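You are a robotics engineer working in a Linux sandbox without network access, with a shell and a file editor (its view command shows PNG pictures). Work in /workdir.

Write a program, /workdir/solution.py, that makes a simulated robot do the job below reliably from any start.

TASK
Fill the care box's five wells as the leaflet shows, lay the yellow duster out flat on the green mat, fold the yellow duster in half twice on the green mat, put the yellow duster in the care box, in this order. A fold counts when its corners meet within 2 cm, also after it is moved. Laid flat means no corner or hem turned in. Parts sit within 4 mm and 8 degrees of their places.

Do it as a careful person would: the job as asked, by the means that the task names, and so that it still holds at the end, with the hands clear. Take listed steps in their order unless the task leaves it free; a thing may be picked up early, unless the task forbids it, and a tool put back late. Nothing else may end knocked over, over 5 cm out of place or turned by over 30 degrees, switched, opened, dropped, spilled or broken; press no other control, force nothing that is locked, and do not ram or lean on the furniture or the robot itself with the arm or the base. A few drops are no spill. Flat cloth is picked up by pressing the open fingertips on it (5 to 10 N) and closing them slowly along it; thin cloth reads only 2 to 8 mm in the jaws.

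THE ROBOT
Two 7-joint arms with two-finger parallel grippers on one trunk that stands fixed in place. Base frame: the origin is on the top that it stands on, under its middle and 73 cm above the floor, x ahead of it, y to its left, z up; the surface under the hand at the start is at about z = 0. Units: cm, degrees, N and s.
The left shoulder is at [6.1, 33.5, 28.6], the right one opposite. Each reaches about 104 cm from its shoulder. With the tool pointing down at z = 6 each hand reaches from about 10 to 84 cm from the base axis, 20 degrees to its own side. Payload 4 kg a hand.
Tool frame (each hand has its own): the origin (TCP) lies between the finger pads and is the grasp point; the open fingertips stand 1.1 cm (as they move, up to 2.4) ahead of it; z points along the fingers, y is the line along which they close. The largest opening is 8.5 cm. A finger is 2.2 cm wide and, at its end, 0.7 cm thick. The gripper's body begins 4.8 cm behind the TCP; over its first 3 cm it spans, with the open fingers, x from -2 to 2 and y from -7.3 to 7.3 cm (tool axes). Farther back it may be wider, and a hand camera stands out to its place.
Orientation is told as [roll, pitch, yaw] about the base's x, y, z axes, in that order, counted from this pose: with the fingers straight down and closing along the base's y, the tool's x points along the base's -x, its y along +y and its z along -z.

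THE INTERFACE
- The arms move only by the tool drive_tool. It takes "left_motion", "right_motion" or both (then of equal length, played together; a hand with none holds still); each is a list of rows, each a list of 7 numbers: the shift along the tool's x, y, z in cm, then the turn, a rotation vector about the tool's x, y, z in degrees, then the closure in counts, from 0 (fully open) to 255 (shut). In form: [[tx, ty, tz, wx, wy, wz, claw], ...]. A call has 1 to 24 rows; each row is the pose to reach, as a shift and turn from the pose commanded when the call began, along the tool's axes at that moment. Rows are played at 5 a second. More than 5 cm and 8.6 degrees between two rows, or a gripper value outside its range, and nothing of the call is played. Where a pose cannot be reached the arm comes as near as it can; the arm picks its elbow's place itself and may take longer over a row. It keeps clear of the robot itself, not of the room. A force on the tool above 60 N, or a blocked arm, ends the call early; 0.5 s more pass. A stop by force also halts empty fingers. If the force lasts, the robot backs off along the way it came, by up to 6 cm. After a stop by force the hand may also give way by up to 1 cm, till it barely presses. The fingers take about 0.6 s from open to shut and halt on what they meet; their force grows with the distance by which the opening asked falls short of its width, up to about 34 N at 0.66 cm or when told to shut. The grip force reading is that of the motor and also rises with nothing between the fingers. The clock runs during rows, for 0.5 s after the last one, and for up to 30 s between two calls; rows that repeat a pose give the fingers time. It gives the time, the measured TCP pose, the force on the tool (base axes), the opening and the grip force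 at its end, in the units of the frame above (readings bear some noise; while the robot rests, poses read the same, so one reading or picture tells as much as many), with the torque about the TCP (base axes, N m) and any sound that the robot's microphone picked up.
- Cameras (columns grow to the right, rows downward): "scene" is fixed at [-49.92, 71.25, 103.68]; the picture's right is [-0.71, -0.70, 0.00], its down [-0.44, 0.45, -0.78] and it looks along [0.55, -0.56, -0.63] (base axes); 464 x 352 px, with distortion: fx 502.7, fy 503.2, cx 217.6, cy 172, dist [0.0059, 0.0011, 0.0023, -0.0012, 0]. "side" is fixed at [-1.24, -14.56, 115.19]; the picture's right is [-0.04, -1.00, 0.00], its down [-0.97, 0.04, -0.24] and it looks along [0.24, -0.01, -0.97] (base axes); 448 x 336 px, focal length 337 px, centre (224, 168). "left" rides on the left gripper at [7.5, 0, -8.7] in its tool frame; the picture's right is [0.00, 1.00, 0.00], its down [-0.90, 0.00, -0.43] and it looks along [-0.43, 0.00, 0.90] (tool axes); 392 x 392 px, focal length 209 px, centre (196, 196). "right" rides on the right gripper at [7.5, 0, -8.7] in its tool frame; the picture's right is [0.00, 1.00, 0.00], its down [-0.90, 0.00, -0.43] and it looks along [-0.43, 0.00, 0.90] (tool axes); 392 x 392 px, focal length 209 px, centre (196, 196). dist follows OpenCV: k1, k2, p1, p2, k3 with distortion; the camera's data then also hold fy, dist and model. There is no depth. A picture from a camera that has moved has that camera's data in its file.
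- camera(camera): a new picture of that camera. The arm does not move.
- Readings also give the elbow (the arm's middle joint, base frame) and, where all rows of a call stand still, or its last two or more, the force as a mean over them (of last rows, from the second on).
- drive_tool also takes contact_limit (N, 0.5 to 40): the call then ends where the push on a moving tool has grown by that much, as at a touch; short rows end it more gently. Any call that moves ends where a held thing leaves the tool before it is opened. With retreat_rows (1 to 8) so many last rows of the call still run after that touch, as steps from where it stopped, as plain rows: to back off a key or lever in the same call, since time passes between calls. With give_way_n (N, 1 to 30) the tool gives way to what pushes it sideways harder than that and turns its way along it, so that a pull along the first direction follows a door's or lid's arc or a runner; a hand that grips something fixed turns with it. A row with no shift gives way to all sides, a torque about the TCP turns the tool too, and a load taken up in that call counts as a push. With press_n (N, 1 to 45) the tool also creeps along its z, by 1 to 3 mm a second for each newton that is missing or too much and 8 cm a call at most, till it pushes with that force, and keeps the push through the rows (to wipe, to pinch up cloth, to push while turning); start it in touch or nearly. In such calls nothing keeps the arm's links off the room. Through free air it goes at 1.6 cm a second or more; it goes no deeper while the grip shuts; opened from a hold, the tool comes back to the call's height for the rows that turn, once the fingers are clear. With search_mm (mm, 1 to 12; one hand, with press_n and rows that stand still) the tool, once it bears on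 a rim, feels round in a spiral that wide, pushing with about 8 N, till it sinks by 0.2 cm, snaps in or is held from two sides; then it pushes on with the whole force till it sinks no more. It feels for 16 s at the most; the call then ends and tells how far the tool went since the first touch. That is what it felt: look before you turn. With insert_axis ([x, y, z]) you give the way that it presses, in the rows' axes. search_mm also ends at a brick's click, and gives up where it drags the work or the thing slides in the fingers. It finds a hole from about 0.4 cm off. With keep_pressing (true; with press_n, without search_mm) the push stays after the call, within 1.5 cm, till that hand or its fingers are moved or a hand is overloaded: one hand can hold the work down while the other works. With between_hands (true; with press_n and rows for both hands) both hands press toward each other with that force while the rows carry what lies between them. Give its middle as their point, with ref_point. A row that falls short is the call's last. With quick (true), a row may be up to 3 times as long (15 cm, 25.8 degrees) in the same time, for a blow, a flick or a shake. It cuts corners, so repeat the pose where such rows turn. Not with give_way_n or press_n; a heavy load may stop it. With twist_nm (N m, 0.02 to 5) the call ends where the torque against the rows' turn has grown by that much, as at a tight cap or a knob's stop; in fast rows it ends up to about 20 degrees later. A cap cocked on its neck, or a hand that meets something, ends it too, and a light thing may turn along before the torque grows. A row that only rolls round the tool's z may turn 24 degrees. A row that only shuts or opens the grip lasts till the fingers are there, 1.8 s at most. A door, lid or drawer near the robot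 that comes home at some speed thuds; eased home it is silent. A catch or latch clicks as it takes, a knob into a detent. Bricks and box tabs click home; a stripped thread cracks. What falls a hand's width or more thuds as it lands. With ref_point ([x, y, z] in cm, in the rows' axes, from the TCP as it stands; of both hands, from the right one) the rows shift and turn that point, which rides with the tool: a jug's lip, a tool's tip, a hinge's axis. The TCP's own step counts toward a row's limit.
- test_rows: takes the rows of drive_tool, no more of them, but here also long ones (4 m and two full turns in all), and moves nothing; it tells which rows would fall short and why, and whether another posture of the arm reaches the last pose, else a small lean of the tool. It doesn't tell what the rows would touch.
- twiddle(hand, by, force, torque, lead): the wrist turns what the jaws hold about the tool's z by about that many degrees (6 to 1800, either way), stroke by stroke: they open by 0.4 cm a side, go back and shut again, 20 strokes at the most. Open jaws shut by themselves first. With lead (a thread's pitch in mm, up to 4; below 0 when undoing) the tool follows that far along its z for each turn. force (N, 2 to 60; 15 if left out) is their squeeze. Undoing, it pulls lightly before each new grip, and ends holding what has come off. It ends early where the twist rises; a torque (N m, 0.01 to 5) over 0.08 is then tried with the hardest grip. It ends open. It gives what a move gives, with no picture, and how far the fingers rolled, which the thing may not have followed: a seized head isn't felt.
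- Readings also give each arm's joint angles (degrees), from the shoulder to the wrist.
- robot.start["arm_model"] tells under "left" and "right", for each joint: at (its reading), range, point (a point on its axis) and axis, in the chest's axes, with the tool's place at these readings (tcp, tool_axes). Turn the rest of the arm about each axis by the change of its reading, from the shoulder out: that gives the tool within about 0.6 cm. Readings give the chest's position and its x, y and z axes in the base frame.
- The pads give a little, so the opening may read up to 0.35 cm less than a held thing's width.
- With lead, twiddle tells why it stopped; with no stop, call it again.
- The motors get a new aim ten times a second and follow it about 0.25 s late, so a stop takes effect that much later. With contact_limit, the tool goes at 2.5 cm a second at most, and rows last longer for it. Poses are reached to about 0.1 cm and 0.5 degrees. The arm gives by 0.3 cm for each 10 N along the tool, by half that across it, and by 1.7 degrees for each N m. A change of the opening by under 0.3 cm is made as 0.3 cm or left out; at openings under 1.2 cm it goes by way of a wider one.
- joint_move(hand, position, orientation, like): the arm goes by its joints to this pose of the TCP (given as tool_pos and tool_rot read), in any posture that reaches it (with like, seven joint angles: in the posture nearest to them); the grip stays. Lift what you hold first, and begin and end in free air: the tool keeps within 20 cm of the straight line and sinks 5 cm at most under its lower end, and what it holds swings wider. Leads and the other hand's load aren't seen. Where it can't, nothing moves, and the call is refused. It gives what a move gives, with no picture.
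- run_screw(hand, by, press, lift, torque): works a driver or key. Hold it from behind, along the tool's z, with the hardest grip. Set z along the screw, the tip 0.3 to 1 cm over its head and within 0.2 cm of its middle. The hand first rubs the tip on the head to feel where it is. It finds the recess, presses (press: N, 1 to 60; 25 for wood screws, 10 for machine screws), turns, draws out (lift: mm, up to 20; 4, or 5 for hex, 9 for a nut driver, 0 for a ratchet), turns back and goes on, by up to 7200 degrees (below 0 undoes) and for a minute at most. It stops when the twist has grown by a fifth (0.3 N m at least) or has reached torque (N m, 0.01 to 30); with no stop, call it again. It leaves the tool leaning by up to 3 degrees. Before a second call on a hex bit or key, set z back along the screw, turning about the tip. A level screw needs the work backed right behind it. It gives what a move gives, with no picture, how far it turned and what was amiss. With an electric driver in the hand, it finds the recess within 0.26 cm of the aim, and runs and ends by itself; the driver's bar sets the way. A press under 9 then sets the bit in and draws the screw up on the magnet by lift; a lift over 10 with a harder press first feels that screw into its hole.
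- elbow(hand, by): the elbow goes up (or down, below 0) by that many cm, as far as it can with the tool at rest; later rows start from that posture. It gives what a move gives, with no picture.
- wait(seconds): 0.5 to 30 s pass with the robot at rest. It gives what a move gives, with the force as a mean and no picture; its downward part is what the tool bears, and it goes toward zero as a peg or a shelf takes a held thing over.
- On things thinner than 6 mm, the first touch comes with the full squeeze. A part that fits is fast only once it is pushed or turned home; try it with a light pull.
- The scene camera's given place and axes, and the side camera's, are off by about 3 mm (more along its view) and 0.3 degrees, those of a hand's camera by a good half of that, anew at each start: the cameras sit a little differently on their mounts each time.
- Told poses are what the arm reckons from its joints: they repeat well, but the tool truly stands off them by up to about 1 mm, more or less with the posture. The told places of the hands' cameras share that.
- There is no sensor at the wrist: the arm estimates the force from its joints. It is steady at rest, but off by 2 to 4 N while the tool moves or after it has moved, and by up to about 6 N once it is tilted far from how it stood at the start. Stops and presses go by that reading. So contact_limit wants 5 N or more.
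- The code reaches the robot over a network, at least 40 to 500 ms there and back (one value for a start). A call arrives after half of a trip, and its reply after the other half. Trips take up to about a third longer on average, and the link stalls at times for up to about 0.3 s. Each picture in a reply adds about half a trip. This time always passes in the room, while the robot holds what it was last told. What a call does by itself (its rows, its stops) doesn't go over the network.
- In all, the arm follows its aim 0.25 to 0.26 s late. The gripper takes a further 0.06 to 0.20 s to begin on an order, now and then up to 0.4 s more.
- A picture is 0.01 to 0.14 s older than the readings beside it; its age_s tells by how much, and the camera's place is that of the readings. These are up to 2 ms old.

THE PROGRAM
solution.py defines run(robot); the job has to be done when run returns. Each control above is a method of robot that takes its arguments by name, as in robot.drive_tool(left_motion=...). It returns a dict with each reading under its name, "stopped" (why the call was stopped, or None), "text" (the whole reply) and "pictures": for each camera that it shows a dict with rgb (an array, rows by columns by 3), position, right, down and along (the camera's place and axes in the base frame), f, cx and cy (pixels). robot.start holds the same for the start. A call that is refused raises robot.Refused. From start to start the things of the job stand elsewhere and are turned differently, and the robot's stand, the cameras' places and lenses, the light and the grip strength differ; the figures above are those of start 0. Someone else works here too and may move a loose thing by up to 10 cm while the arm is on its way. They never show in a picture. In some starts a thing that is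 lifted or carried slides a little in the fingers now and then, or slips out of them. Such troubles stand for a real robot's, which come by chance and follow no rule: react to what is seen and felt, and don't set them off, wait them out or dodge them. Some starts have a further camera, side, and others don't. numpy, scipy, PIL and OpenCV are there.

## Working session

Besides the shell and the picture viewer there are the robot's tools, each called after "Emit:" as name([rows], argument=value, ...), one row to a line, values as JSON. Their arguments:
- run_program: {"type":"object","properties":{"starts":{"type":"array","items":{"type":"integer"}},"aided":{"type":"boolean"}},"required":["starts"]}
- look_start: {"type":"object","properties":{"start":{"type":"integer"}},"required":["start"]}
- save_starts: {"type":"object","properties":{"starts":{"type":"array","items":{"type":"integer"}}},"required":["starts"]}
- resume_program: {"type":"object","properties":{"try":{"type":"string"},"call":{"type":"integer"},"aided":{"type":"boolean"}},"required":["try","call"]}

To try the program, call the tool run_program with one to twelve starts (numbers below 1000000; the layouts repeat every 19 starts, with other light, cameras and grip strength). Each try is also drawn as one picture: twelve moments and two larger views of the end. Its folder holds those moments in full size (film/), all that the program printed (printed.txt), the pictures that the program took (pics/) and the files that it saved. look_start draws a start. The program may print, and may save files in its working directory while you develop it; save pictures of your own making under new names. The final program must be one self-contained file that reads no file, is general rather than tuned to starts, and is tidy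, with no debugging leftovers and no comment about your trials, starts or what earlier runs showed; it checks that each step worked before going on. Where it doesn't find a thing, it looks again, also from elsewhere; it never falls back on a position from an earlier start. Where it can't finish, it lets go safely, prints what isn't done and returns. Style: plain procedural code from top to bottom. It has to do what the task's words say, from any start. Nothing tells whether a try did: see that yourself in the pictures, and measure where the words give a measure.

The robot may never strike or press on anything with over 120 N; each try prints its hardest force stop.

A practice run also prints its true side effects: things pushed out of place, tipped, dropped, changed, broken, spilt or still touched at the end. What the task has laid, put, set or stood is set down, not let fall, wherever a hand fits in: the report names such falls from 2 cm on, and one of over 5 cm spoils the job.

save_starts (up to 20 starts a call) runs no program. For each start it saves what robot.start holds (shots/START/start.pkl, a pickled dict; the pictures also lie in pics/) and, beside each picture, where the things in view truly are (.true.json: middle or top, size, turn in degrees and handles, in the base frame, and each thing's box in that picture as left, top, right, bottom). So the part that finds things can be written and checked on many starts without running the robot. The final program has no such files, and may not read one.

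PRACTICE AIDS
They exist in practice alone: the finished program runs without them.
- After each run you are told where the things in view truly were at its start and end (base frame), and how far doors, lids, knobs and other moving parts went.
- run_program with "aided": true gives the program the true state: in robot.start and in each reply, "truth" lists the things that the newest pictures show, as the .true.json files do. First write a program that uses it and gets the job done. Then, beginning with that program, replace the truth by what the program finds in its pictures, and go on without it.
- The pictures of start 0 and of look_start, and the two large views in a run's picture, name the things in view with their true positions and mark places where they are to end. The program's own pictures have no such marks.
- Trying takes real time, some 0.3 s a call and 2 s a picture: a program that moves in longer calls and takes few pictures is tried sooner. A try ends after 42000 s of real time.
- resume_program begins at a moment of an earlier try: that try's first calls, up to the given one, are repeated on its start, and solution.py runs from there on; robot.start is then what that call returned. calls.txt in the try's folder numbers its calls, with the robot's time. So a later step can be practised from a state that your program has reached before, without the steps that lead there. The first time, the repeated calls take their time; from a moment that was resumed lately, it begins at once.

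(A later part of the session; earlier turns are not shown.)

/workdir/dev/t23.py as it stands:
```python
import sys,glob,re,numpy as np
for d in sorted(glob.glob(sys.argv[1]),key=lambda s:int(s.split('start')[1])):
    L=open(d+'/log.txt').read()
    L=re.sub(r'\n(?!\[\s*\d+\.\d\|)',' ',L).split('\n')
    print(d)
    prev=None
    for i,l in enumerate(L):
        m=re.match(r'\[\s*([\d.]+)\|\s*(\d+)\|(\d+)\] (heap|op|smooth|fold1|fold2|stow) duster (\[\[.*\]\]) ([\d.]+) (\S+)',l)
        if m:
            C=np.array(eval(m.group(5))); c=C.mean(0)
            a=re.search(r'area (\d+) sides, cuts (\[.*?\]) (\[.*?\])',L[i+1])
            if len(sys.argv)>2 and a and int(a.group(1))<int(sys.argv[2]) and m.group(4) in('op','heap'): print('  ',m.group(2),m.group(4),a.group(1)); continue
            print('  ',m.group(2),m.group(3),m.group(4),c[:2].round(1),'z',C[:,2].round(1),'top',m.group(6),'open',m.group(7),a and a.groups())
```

View /workdir/v/a.png

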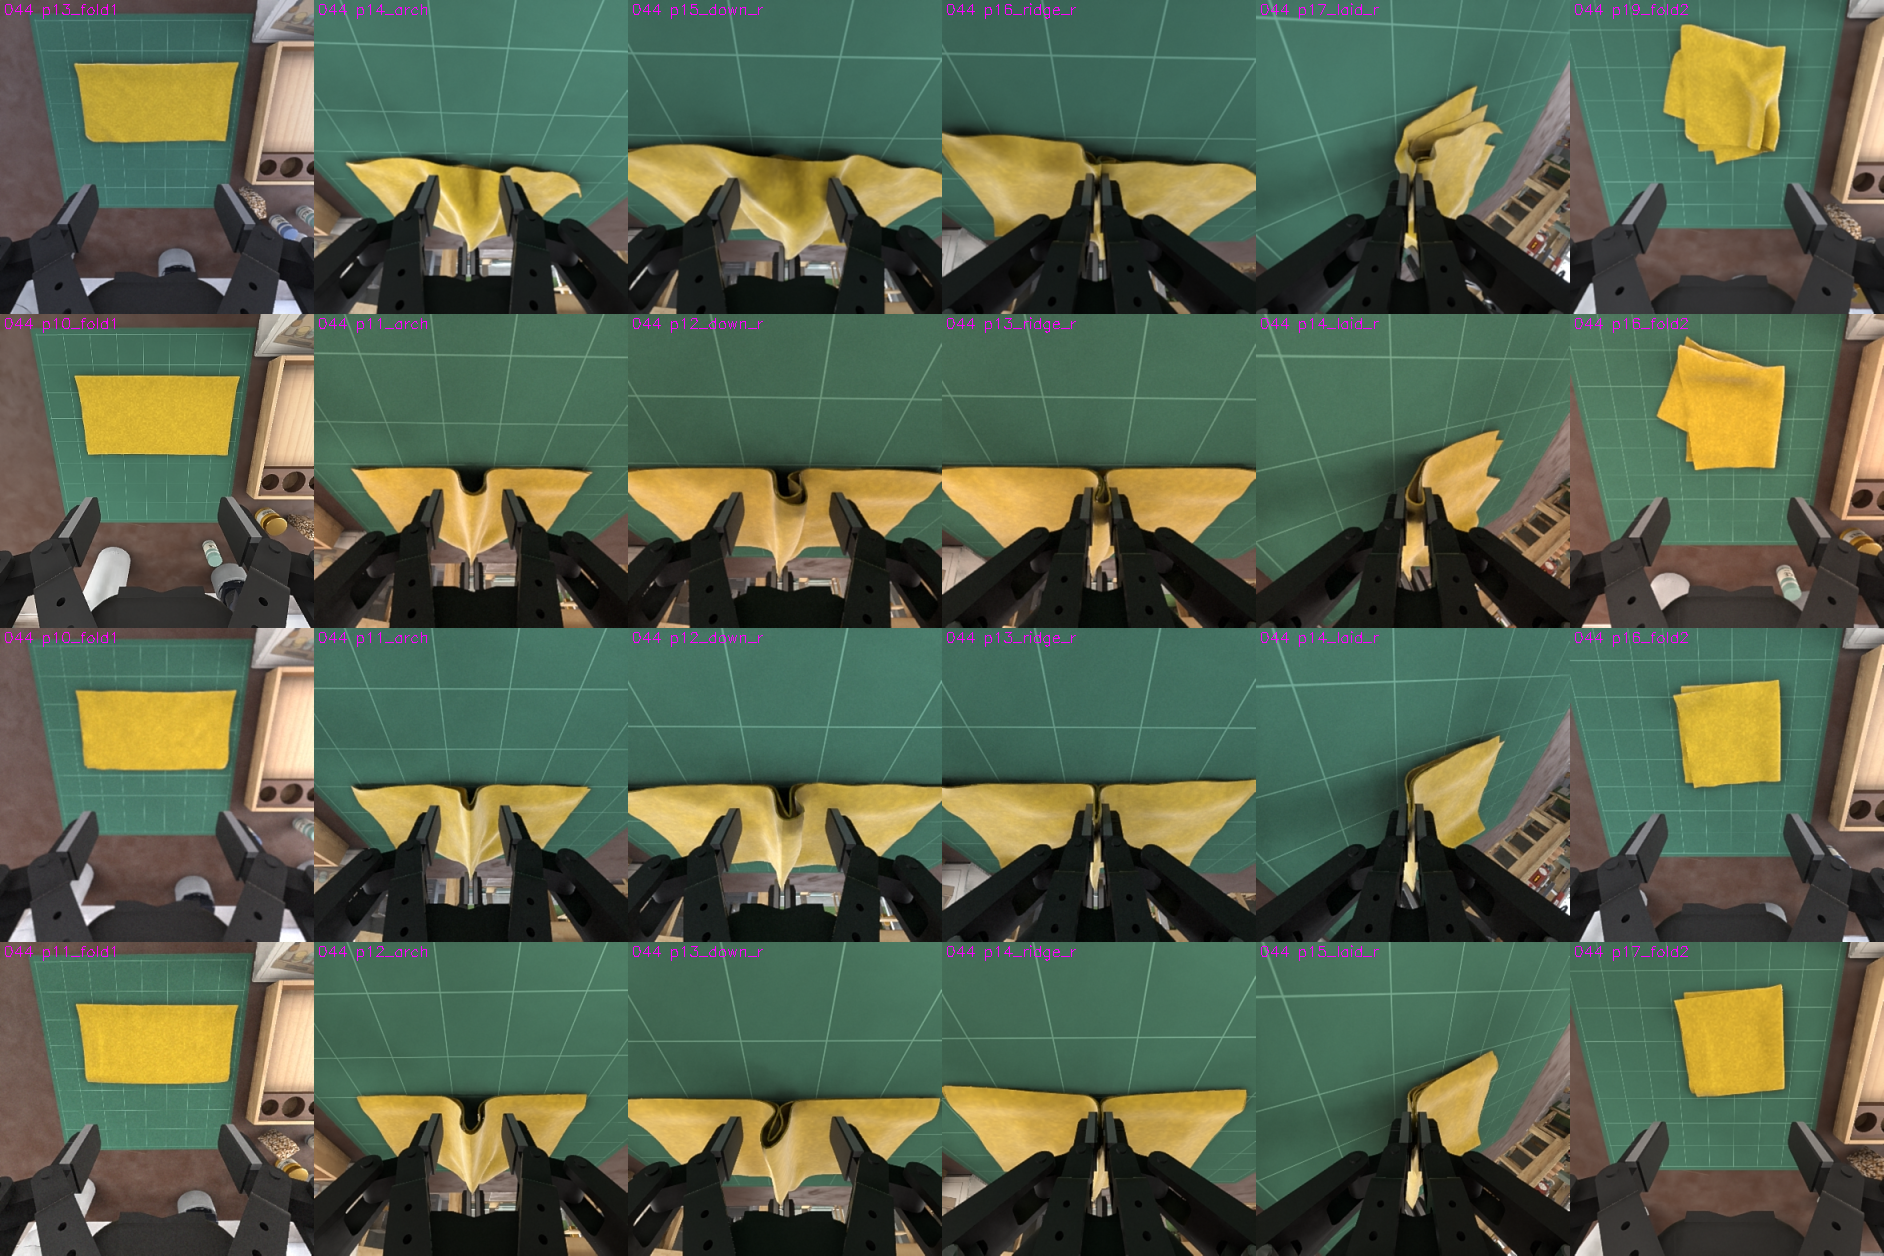

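```bash
cd /workdir; for s in 38 39 47 42; do echo == $s; grep -E "GRIPS|duster|pinched|taut|TURN|SLIDE" runs/044_start$s/log.txt | cut -c1-170 | head -26; done
```

```text
== 38
[ 27.6|  92|12] heap duster [[46.8, 43.2, 0.1], [38.9, 39.1, 1.3], [25.6, 41.4, 0.1], [42.1, 50.7, 0.1]] 6.2 0.3
[ 32.0| 110|14] GRIPS [25.46 39.54  0.45] cost 17 spin 0 (-18, -16)
[ 41.4| 271|19] pinched [0.29] [0.29] gap 3.6 F 7
[ 55.1| 520|27] op duster [[50.2, 25.7, 0.3], [42.3, 7.5, 0.5], [41.7, -4.0, 0.5], [37.7, 8.0, 0.3]] 4.3 0.36
[ 55.1| 522|27] GRIPS [48.35 22.82  0.35] [46.15 -2.04  0.35] cost 12 spin 3 (-56, 0) (80, 0)
[ 72.6| 930|32] pinched [0.25, 0.44] [0.21, 0.44] gap 4.2 F 7
[ 78.8|1094|34] taut 25.0 -> 30.0
[ 78.8|1094|34] hang duster [[16.2, 26.1, 28.8], [19.4, 0.6, 18.8], [14.6, -9.3, 24.8], [12.7, 6.9, 12.8]] 33.1 0.19
[ 82.4|1211|35] laid duster [[53.1, 25.3, 0.6], [46.2, 1.5, 0.4], [46.5, -8.6, 0.3], [34.9, 7.0, 0.7]] 5.4 0.45
[ 93.0|1319|42] op duster [[56.4, 26.6, 0.3], [46.5, 1.6, 0.4], [46.3, -8.9, 0.3], [34.3, 6.9, 0.7]] 3.3 0.53
[ 93.0|1320|42] GRIPS [55.16 23.13  0.35] [36.98  6.23  0.35] cost 12 spin 48 (37, 0) (40, 0)
[109.9|1634|47] pinched [0.68, 0.51] [0.25, 0.25] gap 4.2 F 7
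[116.2|1792|50] taut 24.8 -> 27.2
[116.2|1792|50] hang duster [[61.1, 25.2, 29.1], [63.9, 20.7, 4.7], [61.6, -6.9, 3.8], [62.4, -6.4, 28.6]] 31.6 0.06
[119.8|1882|51] laid duster [[24.2, 24.8, 1.8], [50.2, 21.3, 2.2], [52.5, -6.9, 0.4], [25.3, -6.3, 0.9]] 3.6 0.85
[130.3|1992|58] op duster [[21.7, 23.7, 0.3], [50.0, 21.3, 2.2], [52.4, -6.8, 0.4], [22.3, -5.4, 0.3]] 3.2 0.87
[130.3|1994|58] GRIPS [47.94 22.05  0.35] [50.33 -5.02  0.35] cost 4 spin -5 (-46, 0) (86, 0)
[143.1|2134|63] pinched [0.25, 0.25] [0.25, 0.25] gap 4.2 F 7
[146.6|2186|64] hang duster [[12.4, 26.8, 6.6], [17.5, 20.5, 32.1], [17.2, -7.1, 28.7], [18.8, -2.9, 3.4]] 32.1 0.14
[150.2|2256|65] laid duster [[28.2, 26.5, 0.3], [54.1, 20.9, 4.2], [53.9, -7.1, 0.9], [27.3, -4.5, 0.4]] 4.2 0.86
[162.3|2329|72] op duster [[28.2, 26.5, 0.3], [55.4, 21.4, 2.5], [56.1, -6.7, 0.3], [27.3, -4.5, 0.4]] 2.5 0.93
[162.3|2330|72] GRIPS [30.2  24.28  0.5 ] [29.42 -2.62  0.35] cost 24 spin 2 (-90, -8) (-91, 0)
[179.8|2522|77] pinched [0.25, 0.47] [0.25, 0.25] gap 4.2 F 7
[183.9|2595|78] hang duster [[62.5, 23.9, 31.1], [66.2, 20.0, 6.0], [64.8, -7.4, 3.0], [63.0, -7.2, 30.4]] 31.9 0.13
[187.5|2660|79] laid duster [[26.1, 24.5, 3.5], [51.3, 19.3, 2.6], [52.9, -8.9, 0.4], [26.2, -7.3, 2.5]] 4.1 0.88
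[197.8|2729|86] op duster [[23.1, 23.6, 1.1], [51.1, 19.1, 2.6], [52.4, -9.4, 0.5], [23.3, -7.4, 0.7]] 2.6 0.96
== 39
[ 29.2| 109|12] heap duster [[41.5, 45.8, 0.1], [32.3, 39.0, 0.1], [19.2, 40.4, 0.1], [35.4, 51.7, 0.1]] 7.5 0.33
[ 35.1| 130|14] GRIPS [33.75 49.    0.15] cost 2 spin 0 (5, 0)
[ 49.2| 359|19] pinched [0.24] [0.24] gap 3.6 F 7
[ 63.5| 570|27] op duster [[49.5, 23.8, 0.3], [39.4, 24.0, 0.4], [38.1, 24.4, 3.8], [41.2, 2.5, 0.7]] 4.4 0.34
[ 63.5| 571|27] GRIPS [46.2  22.84  0.35] [42.2   2.18  0.35] cost 8 spin 11 (62, 0) (84, 0)
[ 80.2| 925|32] pinched [0.32, 0.32] [0.28, 0.32] gap 4.2 F 7
[ 86.0|1061|34] taut 21.1 -> 25.0
[ 86.0|1061|34] hang duster [[16.7, 27.9, 29.2], [17.0, 26.2, 4.1], [14.4, -3.5, 3.9], [15.5, 1.4, 32.0]] 32.3 0.07
[ 89.8|1156|35] laid duster [[53.9, 27.6, 0.7], [28.2, 26.2, 0.3], [26.2, -3.7, 0.3], [52.9, 1.8, 3.3]] 3.7 0.88
[100.4|1259|42] op duster [[55.8, 26.7, 0.3], [28.2, 26.2, 0.3], [26.2, -3.7, 0.3], [54.2, 0.8, 3.1]] 3.1 0.9
[100.4|1260|42] GRIPS [29.25 26.54  0.8 ] [27.98 -1.84  0.35] cost 30 spin 4 (66, -24) (90, 0)
[117.5|1524|47] pinched [0.32, 0.48] [0.28, 0.24] gap 4.2 F 7
[121.6|1621|48] hang duster [[60.9, 32.2, 4.6], [61.9, 27.8, 28.9], [63.1, -2.2, 30.1], [62.3, 4.0, 3.5]] 31.8 0.15
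[125.2|1709|49] laid duster [[52.2, 31.7, 0.3], [24.8, 28.1, 1.1], [26.2, -2.3, 2.2], [51.4, 4.2, 3.1]] 3.7 0.92
[135.1|1810|56] op duster [[51.9, 31.7, 0.3], [22.9, 26.9, 0.3], [23.7, -2.2, 0.3], [51.4, 4.2, 3.0]] 3.0 0.97
[135.1|1810|56] GRIPS [48.09 27.57  0.35] [49.71  4.16  0.35] cost 2 spin 0 (-40, 0) (49, 0)
[145.9|1932|61] GRIPS [24.55 25.61  0.93] [26.66  2.05  0.35] cost 38 spin 0 (50, -32) (140, 0)
[164.4|2068|71] smooth duster [[54.8, 29.0, 0.3], [25.4, 24.8, 0.3], [26.0, -5.0, 0.3], [54.5, 1.5, 2.4]] 2.4 0.98
[164.4|2068|71] TURN OUT 3
[164.4|2068|71] GRIPS [37.77 14.14  0.35] [52.28  1.87  0.65] cost 49 spin 0 (15, 0) (65, -16)
[181.8|2184|82] smooth duster [[56.1, 26.3, 0.3], [26.8, 23.1, 0.3], [29.1, -6.4, 0.3], [58.2, -1.8, 2.0]] 2.0 0.94
[181.8|2186|82] GRIPS [54.02 24.18  0.35] [27.93 23.28  0.35] cost 20 spin 89 (-3, 0) (6, 0)
[200.1|2377|87] pinched [0.4, 0.36] [0.24, 0.24] gap 4.2 F 7
[205.7|2468|89] taut 26.1 -> 27.2
[205.7|2468|89] hang duster [[62.5, 28.7, 30.1], [62.3, -2.5, 30.1], [64.0, -2.2, 1.6], [64.8, 28.0, 3.7]] 31.8 0.09
[209.3|2537|90] laid duster [[25.8, 27.8, 2.6], [25.5, -2.5, 2.3], [54.4, -2.4, 0.3], [51.7, 28.2, 2.2]] 3.8 0.94
== 47
[ 25.9|  92|12] heap duster [[35.3, 69.5, 0.1], [26.4, 64.6, 0.1], [16.3, 64.1, 0.1], [29.7, 72.5, -4.5]] 5.5 0.32
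[ 32.8| 115|14] GRIPS [14.35 62.48  0.15] cost 4 spin 0 (70, 0)
[ 44.2| 300|19] pinched [0.32] [0.32] gap 3.6 F 7
[ 59.8| 527|27] op duster [[42.5, 48.7, 0.3], [33.4, 35.3, 0.3], [34.4, 16.0, 1.1], [36.5, 32.7, 0.5]] 3.3 0.39
[ 59.8| 528|27] GRIPS [44.01 45.91  0.35] [32.73 28.45  0.35] cost 9 spin 30 (69, 0) (73, 0)
[ 73.6| 780|32] pinched [0.26, 0.26] [0.26, 0.26] gap 4.2 F 7
[ 81.5| 999|34] taut 20.8 -> 28.7
[ 81.5| 999|34] hang duster [[57.9, 46.4, 29.5], [59.4, 38.3, 4.9], [54.7, 11.4, 13.1], [56.4, 21.1, 26.7]] 33.1 0.1
[ 85.4|1090|35] laid duster [[20.3, 45.8, 1.0], [45.0, 38.7, 1.9], [38.4, 8.8, 0.3], [22.7, 21.7, 0.3]] 4.1 0.75
[ 97.2|1196|42] op duster [[21.6, 44.4, 0.3], [43.7, 39.0, 1.9], [38.6, 8.6, 0.3], [22.6, 21.6, 0.3]] 2.7 0.76
[ 97.2|1197|42] GRIPS [41.89 38.    0.35] [36.99 11.03  0.35] cost 6 spin 10 (82, 0) (76, 0)
[115.5|1480|47] pinched [0.67, 0.51] [0.26, 0.26] gap 4.2 F 7
[118.6|1552|48] hang duster [[14.0, 44.7, 2.8], [15.0, 41.6, 33.0], [14.8, 12.6, 30.0], [19.0, 14.8, 2.2]] 33.0 0.13
[122.5|1652|49] laid duster [[24.9, 45.4, 0.8], [51.8, 42.2, 5.2], [51.9, 12.8, 2.4], [24.0, 14.6, 0.3]] 5.2 0.91
[134.4|1778|56] op duster [[24.9, 45.4, 0.8], [53.9, 42.3, 3.1], [54.8, 12.8, 0.3], [24.0, 14.6, 0.3]] 3.1 0.97
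[134.4|1778|56] GRIPS [51.34 40.79  0.35] [51.45 16.91  0.35] cost 2 spin 0 (-45, 0) (43, 0)
[145.9|1912|61] GRIPS [28.49 41.12  0.5 ] [28.21 18.31  0.35] cost 11 spin 0 (44, -8) (133, 0)
[166.1|2061|71] smooth duster [[24.2, 47.7, 0.3], [55.2, 45.8, 1.9], [54.5, 14.9, 0.3], [23.1, 16.2, 0.3]] 1.9 1.0
[166.1|2061|71] SLIDE
[166.1|2061|71] GRIPS [27.04 44.49  0.93] [26.47 18.69  0.35] cost 67 spin 0 (101, -32) (116, 0)
[187.6|2170|81] smooth duster [[19.1, 45.2, 0.3], [50.2, 43.5, 2.0], [49.6, 12.5, 0.3], [17.9, 13.7, 0.3]] 2.0 1.0
[194.9|2193|91] fold1 duster [[19.1, 45.2, 0.3], [50.2, 43.5, 2.0], [49.6, 12.5, 0.3], [17.9, 13.7, 0.3]] 2.0 1.0
[194.9|2194|91] GRIPS [46.38 40.34  0.35] [45.72 16.61  0.35] cost 3 spin 0 (-46, 0) (43, 0)
[206.1|2283|96] GRIPS [22.95 40.84  0.8 ] [22.28 17.38  0.35] cost 27 spin 0 (43, -24) (133, 0)
[224.6|2377|106] smooth duster [[18.7, 45.4, 0.3], [49.7, 43.3, 2.0], [48.9, 12.3, 0.3], [17.4, 13.8, 0.3]] 2.0 0.99
[231.6|2399|116] fold1 duster [[18.7, 45.4, 0.3], [49.7, 43.3, 2.0], [48.9, 12.3, 0.3], [17.4, 13.8, 0.3]] 2.0 0.99
== 42
[ 23.6|  98|12] heap duster [[38.9, 64.1, 0.1], [30.9, 62.0, 0.1], [19.3, 60.1, 0.1], [34.8, 71.3, 0.1]] 6.0 0.3
[ 23.6|  98|12] GRIPS [33.59 68.95  0.15] cost 2 spin 0 (9, 0)
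[ 37.4| 337|17] pinched [0.22] [0.22] gap 3.6 F 7
[ 51.5| 538|25] op duster [[46.7, 41.5, 4.1], [35.0, 50.4, 0.3], [40.5, 34.1, 0.3], [40.5, 20.7, 3.0]] 5.7 0.47
[ 57.1| 556|27] GRIPS [35.72 49.53  0.35] [46.17 30.76  0.65] cost 28 spin -27 (137, 0) (71, 16)
[ 74.4| 892|32] pinched [0.86, 0.47] [0.83, 0.25] gap 4.2 F 7
[ 82.4|1081|34] taut 21.5 -> 30.9
[ 82.4|1081|34] hang duster [[19.6, 26.0, 18.7], [15.4, 49.4, 28.6], [13.4, 40.9, 9.4], [14.1, 14.6, 20.4]] 32.4 0.19
[ 86.1|1175|35] laid duster [[47.2, 24.0, 0.3], [52.8, 48.9, 0.3], [31.4, 43.4, 0.6], [41.6, 15.2, 3.2]] 4.0 0.65
[ 97.4|1260|42] op duster [[47.2, 24.3, 0.3], [53.3, 48.9, 0.3], [30.3, 43.7, 0.5], [41.3, 15.4, 3.1]] 3.4 0.7
[ 97.4|1261|42] GRIPS [32.84 42.61  0.35] [42.08 16.63  0.35] cost 8 spin -20 (108, 0) (123, 0)
[115.3|1555|47] pinched [0.32, 0.25] [0.25, 0.25] gap 4.2 F 7
[118.5|1640|48] hang duster [[62.4, 16.6, 4.4], [59.7, 45.1, 2.4], [62.7, 48.9, 30.0], [61.1, 19.2, 33.5]] 33.5 0.11
[122.1|1732|49] laid duster [[51.1, 16.2, 1.0], [53.0, 46.1, 0.3], [25.9, 49.2, 2.2], [25.4, 20.1, 5.5]] 5.5 0.88
[132.6|1841|56] op duster [[51.2, 16.2, 1.0], [53.0, 46.1, 0.3], [22.6, 48.8, 0.3], [24.3, 20.5, 3.2]] 3.2 0.96
[132.6|1842|56] GRIPS [49.44 43.48  0.35] [47.47 20.53  0.35] cost 3 spin 0 (-48, 0) (42, 0)
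[142.9|1966|61] GRIPS [25.84 44.62  0.5 ] [24.87 21.01  0.35] cost 11 spin 0 (42, -8) (133, 0)
[162.0|2106|71] smooth duster [[53.6, 17.9, 0.8], [55.6, 48.6, 0.3], [24.5, 50.7, 0.3], [27.3, 22.8, 1.8]] 1.8 0.98
[162.0|2106|71] TURN OUT 2
[162.0|2107|71] GRIPS [41.04 35.96  0.35] [26.98 23.18  0.35] cost 3 spin 0 (15, 0) (132, 0)
[182.5|2250|82] smooth duster [[49.3, 14.6, 0.8], [52.6, 45.2, 0.3], [21.6, 46.8, 0.3], [22.6, 18.8, 1.2]] 1.4 0.95
[182.5|2250|82] TURN OUT 2
[182.5|2251|82] GRIPS [38.08 33.05  0.35] [23.74 20.59  0.35] cost 3 spin 0 (0, 0) (131, 0)
[202.7|2390|93] smooth duster [[48.4, 14.1, 0.8], [52.0, 44.8, 0.3], [20.8, 45.8, 0.3], [20.7, 17.0, 3.0]] 3.0 0.92
[202.7|2391|93] GRIPS [50.07 43.62  0.35] [46.63 16.5   0.35] cost 10 spin 6 (86, 0) (82, 0)
[213.5|2486|98] pinched [0.25, 0.22] [0.25, 0.22] gap 4.2 F 7
```

```bash
cd /workdir; python3 dev/t8.py 'runs/044_start*' heap,op,smooth 0.45 11; awk '/RESULT flat/{f=1} f' runs/044_start47/log.txt | cut -c1-260 | head -14
```

```text
[187.6|2170|81] RESULT flat
[187.6|2170|81] VAR 0
[191.8|2182|86] LOOK AGAIN [42.6  25.57  0.  ] True True
[194.9|2193|91] fold1 duster [[19.1, 45.2, 0.3], [50.2, 43.5, 2.0], [49.6, 12.5, 0.3], [17.9, 13.7, 0.3]] 2.0 1.0
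[194.9|2193|91] area 980 sides, cuts [31.6 31.2 31.3 31.2] [0.2 0.1 0.4 0.4]
[194.9|2193|91] RESULT fold1 [31.1, 31.2, 31.5, 31.7, 44.0, 44.7]
[194.9|2194|91] GRIPS [46.38 40.34  0.35] [45.72 16.61  0.35] cost 3 spin 0 (-46, 0) (43, 0)
[206.1|2283|96] GRIPS [22.95 40.84  0.8 ] [22.28 17.38  0.35] cost 27 spin 0 (43, -24) (133, 0)
[224.6|2377|106] smooth duster [[18.7, 45.4, 0.3], [49.7, 43.3, 2.0], [48.9, 12.3, 0.3], [17.4, 13.8, 0.3]] 2.0 0.99
[224.6|2377|106] area 976 sides, cuts [31.6 30.8 31.3 31.2] [0.3 0.2 0.2 0.3]
[224.6|2377|106] RESULT flat
[224.6|2377|106] VAR 0.25
[228.2|2388|111] LOOK AGAIN [42.6  25.57  0.  ] True True
[231.6|2399|116] fold1 duster [[18.7, 45.4, 0.3], [49.7, 43.3, 2.0], [48.9, 12.3, 0.3], [17.4, 13.8, 0.3]] 2.0 0.99
```

View /workdir/v/a.png

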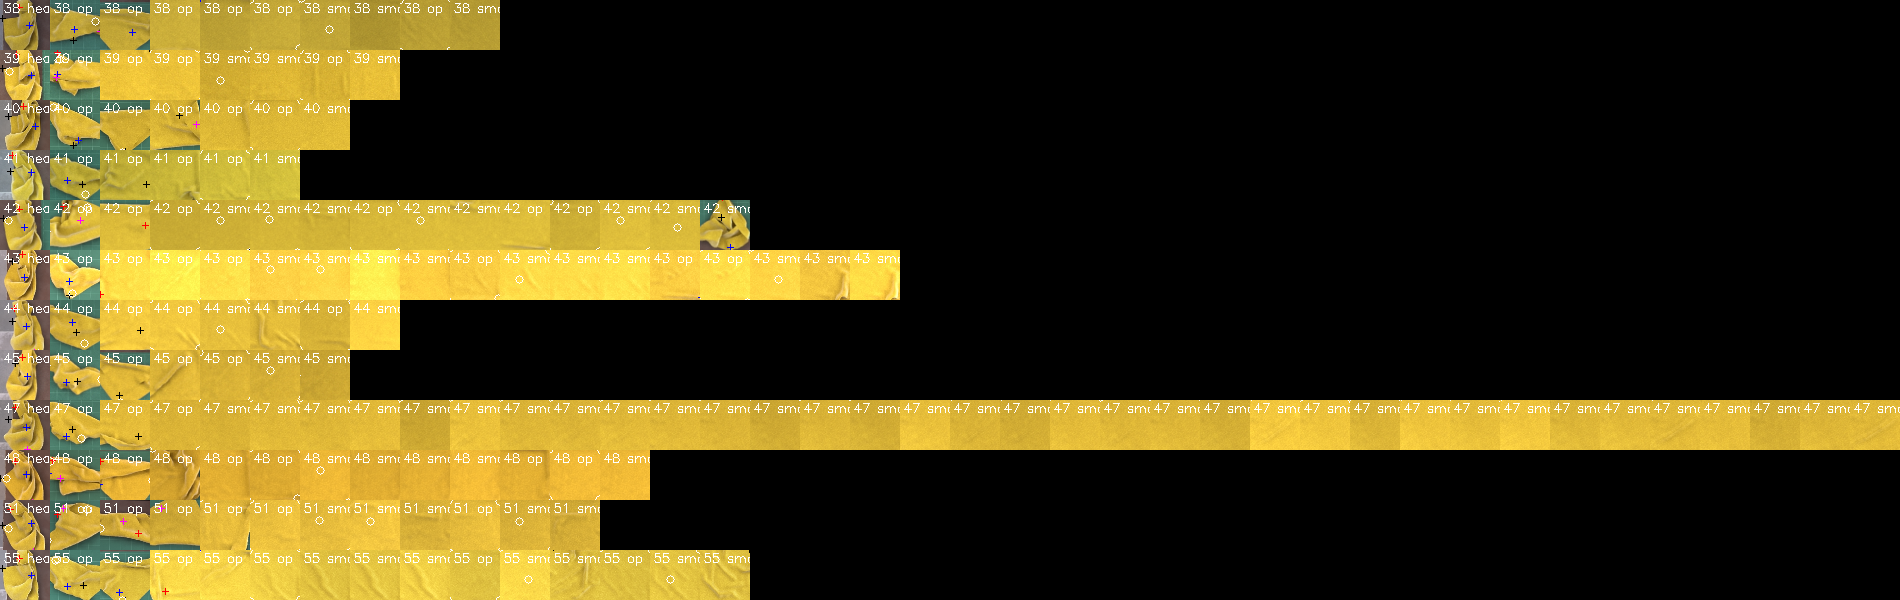

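```bash
cd /workdir; cat dev/t8.py; python3 dev/t23.py 'runs/044_start48' 850;  python3 dev/t23.py 'runs/044_start5*' 850; python3 dev/t8.py 'runs/044_start[45][2-5]' smooth 1.0 20
```

```text
# rows = starts, columns = looks
exec(open('dev/t7.py').read().split("if __name__")[0])
sc=float(sys.argv[3]); half=float(sys.argv[4]) if len(sys.argv)>4 else 24
rows={}
for f in files(sys.argv[1],sys.argv[2]):
    D=pickle.load(open(f,'rb')); pic=prep(D); t=[t for t in D['truth'] or [] if 'duster' in t['name']]
    m=t[0]['centre'] if t else pic['position']*[1,1,0]
    im,px=top(pic,m,half,sc)
    if t:
        for k,c in enumerate(t[0]['own_corners']): cv2.drawMarker(im,px(c),[(255,0,0),(0,0,255),(255,0,255),(0,0,0)][k],0,7)
    n=f.split('start')[1].split('/')[0]
    if os.path.exists(os.path.dirname(f)+'/log.txt'):
        L=open(os.path.dirname(f)+'/log.txt').read().split('\n'); now=D['read']['clock']
        import re
        for l in L:
            g=re.match(r'\[ *([\d.]+)\|.*?(TURN|DRAG|GRIPS) (.*)',l)
            if g and now-.5<float(g[1])<now+14:
                for v in re.findall(r'\[([^\[\]\(]*)\]',g[3]):
                    cv2.circle(im,px([float(x) for x in v.split()]),4,(255,255,255),1)
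    cv2.putText(im,n+' '+f.split('/')[-1][4:-4]+(' %d'%(100*t[0]['lies_open']) if t else ''),(3,12),0,.42,(255,255,255),1); rows.setdefault(n,[]).append(im)
w=max(len(r) for r in rows.values())
mont([i for r in rows.values() for i in r+[r[0]*0]*(w-len(r))],w,'v/a.png')
runs/044_start48
   99 heap 305
   577 op 317
   1588 op 510
   2261 op 710
   2684 77 op [38.3 32.9] z [1.2 0.3 1.5 0.4] top 3.1 open 0.89 ('878', '[27.3 30.9 29.6 31.3]', '[0.6 1.  0.4 1.4]')
   3278 94 op [38.2 31. ] z [1.2 1.3 0.6 0.9] top 2.8 open 0.94 ('937', '[32.  31.4 30.6 29.2]', '[1.5 1.  1.  0.5]')
   3492 109 smooth [38.4 27.8] z [0.7 0.3 0.4 0.6] top 1.3 open 1.0 ('993', '[31.7 31.  31.7 31.7]', '[0.5 0.5 1.  0.3]')
   3628 120 smooth [35.1 24.8] z [0.7 0.2 0.1 0.7] top 1.3 open 0.95 ('952', '[30.9 31.1 30.9 30.7]', '[0.8 0.1 0.7 0.4]')
   3636 125 smooth [35.1 24.8] z [0.7 0.2 0.1 0.7] top 1.3 open 0.95 ('952', '[30.9 31.1 30.9 30.7]', '[0.8 0.1 0.8 0.3]')
   3645 130 smooth [35.1 24.8] z [0.7 0.2 0.1 0.7] top 1.3 open 0.95 ('951', '[30.9 31.1 30.9 30.7]', '[0.9 0.1 0.7 0.3]')
   4144 146 op [41.8 32.6] z [0.7 0.3 0.9 0.3] top 2.4 open 0.88 ('866', '[30.7 30.3 27.8 28.9]', '[0.8 0.5 1.  0.3]')
   4560 161 op [38.6 32.4] z [1.1 0.5 0.6 0.3] top 1.9 open 0.95 ('938', '[31.4 30.3 31.3 29.7]', '[1.  0.3 0.2 0.5]')
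   4717 176 smooth [38.4 33.9] z [0.7 0.3 0.5 0.4] top 1.2 open 1.0 ('991', '[31.4 31.3 31.8 31.4]', '[0.4 0.2 0.5 0.1]')
   4909 189 fold1 [36.8 29.8] z [1.1 0.3 0.5 0.8] top 1.8 open 0.52 ('506', '[32.  15.8 32.  15.7]', '[0.2 0.1 0.7 0. ]')
   5349 220 fold2 [35.2 34.8] z [1.7 1.1 0.3 1.3] top 2.4 open 0.27 ('261', '[16.2 16.2 16.5 15.8]', '[0.2 0.5 0.2 0.2]')
   5505 232 stow [38.2  4.4] z [2.5 1.4 1.4 2.1] top 2.5 open 0.26 ('259', '[16.3 16.1 16.3 15.6]', '[0.4 0.1 0.3 0.1]')
runs/044_start51
   117 heap 295
   473 op 403
   1256 op 373
   2406 op 622
   3170 op 772
   3690 102 op [33.3 18.4] z [1.8 0.3 0.3 0.6] top 2.4 open 0.97 ('947', '[31.1 30.4 31.3 31.1]', '[0.4 1.6 2.4 0.4]')
   3905 117 smooth [32.  19.7] z [1.2 0.3 0.4 0.3] top 1.4 open 0.99 ('966', '[31.3 30.8 31.2 31.2]', '[0.3 0.2 2.  0.2]')
   4066 128 smooth [26.8 15.1] z [1.  0.1 0.5 0.3] top 1.7 open 0.94 ('934', '[30.7 30.  30.7 31.1]', '[0.5 0.6 2.  0.1]')
   4194 139 smooth [26.6 14.8] z [1.  0.1 0.4 0.4] top 1.2 open 0.94 ('929', '[31.1 30.9 30.1 29.9]', '[0.6 0.4 1.5 0.1]')
   4561 153 op [40.  18.7] z [1.1 0.3 0.3 0.3] top 1.7 open 0.97 ('941', '[31.  30.9 31.2 30.1]', '[2.  0.  0.9 0.6]')
   4735 168 smooth [42.  21.8] z [1.1 0.3 0.1 0.3] top 1.3 open 0.99 ('965', '[31.  31.4 31.4 30.6]', '[0.7 0.1 1.1 0.3]')
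   4849 179 smooth [40.8 20.5] z [1.2 0.3 0.3 0.4] top 1.6 open 0.92 ('901', '[31.5 31.  29.  28.7]', '[1.3 0.1 0.7 0.3]')
runs/044_start55
   97 heap 299
   479 op 417
   1312 op 513
   2230 op 824
   2608 82 op [42.  18.7] z [0.3 0.5 0.5 0.3] top 2.4 open 0.92 ('891', '[28.5 31.1 32.4 28.8]', '[3.7 0.5 3.3 0.9]')
   3123 97 op [39.1 19. ] z [0.3 0.3 0.4 0.3] top 1.7 open 0.97 ('950', '[31.6 31.3 30.4 30.9]', '[0.5 2.3 0.1 2.9]')
   3323 112 smooth [39.8 14.2] z [0.3 0.3 0.3 0.3] top 1.3 open 0.97 ('961', '[31.2 30.8 31.  31.6]', '[0.3 2.1 0.3 2.5]')
   3330 117 smooth [39.8 14.2] z [0.3 0.3 0.3 0.3] top 1.3 open 0.97 ('962', '[31.2 30.9 31.1 31.6]', '[0.2 2.1 0.3 2.5]')
   3338 122 smooth [39.8 14.2] z [0.3 0.3 0.3 0.3] top 1.3 open 0.97 ('961', '[31.2 30.8 31.1 31.6]', '[0.3 2.  0.4 2.5]')
   3792 137 op [37.2 15.9] z [0.3 0.3 0.3 0.3] top 2.1 open 0.97 ('957', '[31.6 31.6 31.4 29.9]', '[2.5 0.9 0.9 0.3]')
   3964 152 smooth [39.6 18.1] z [0.3 0.3 0.3 0.3] top 1.0 open 0.99 ('966', '[31.7 31.5 31.1 30.5]', '[2.5 0.6 0.4 0.3]')
   4104 163 smooth [40.4 18.7] z [0.3 0.3 0.3 0.3] top 3.1 open 0.88 ('867', '[27.  29.  31.5 31. ]', '[0.9 1.  0.9 0.5]')
   4523 180 op [38.4 20.1] z [0.3 0.3 0.5 0.3] top 1.8 open 0.94 ('935', '[31.2 30.4 31.2 29.8]', '[0.4 0.6 0.2 2.3]')
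   4678 197 smooth [37.4 14.9] z [0.3 0.3 0.6 0.3] top 1.3 open 0.98 ('963', '[30.8 30.7 31.4 31.6]', '[0.4 0.7 0.5 2.3]')
   4774 208 smooth [38.2 13.8] z [0.1 0.3 0.4 0.3] top 2.7 open 0.89 ('870', '[27.9 30.9 31.7 28. ]', '[0.6 0.9 0.8 0.8]')
```

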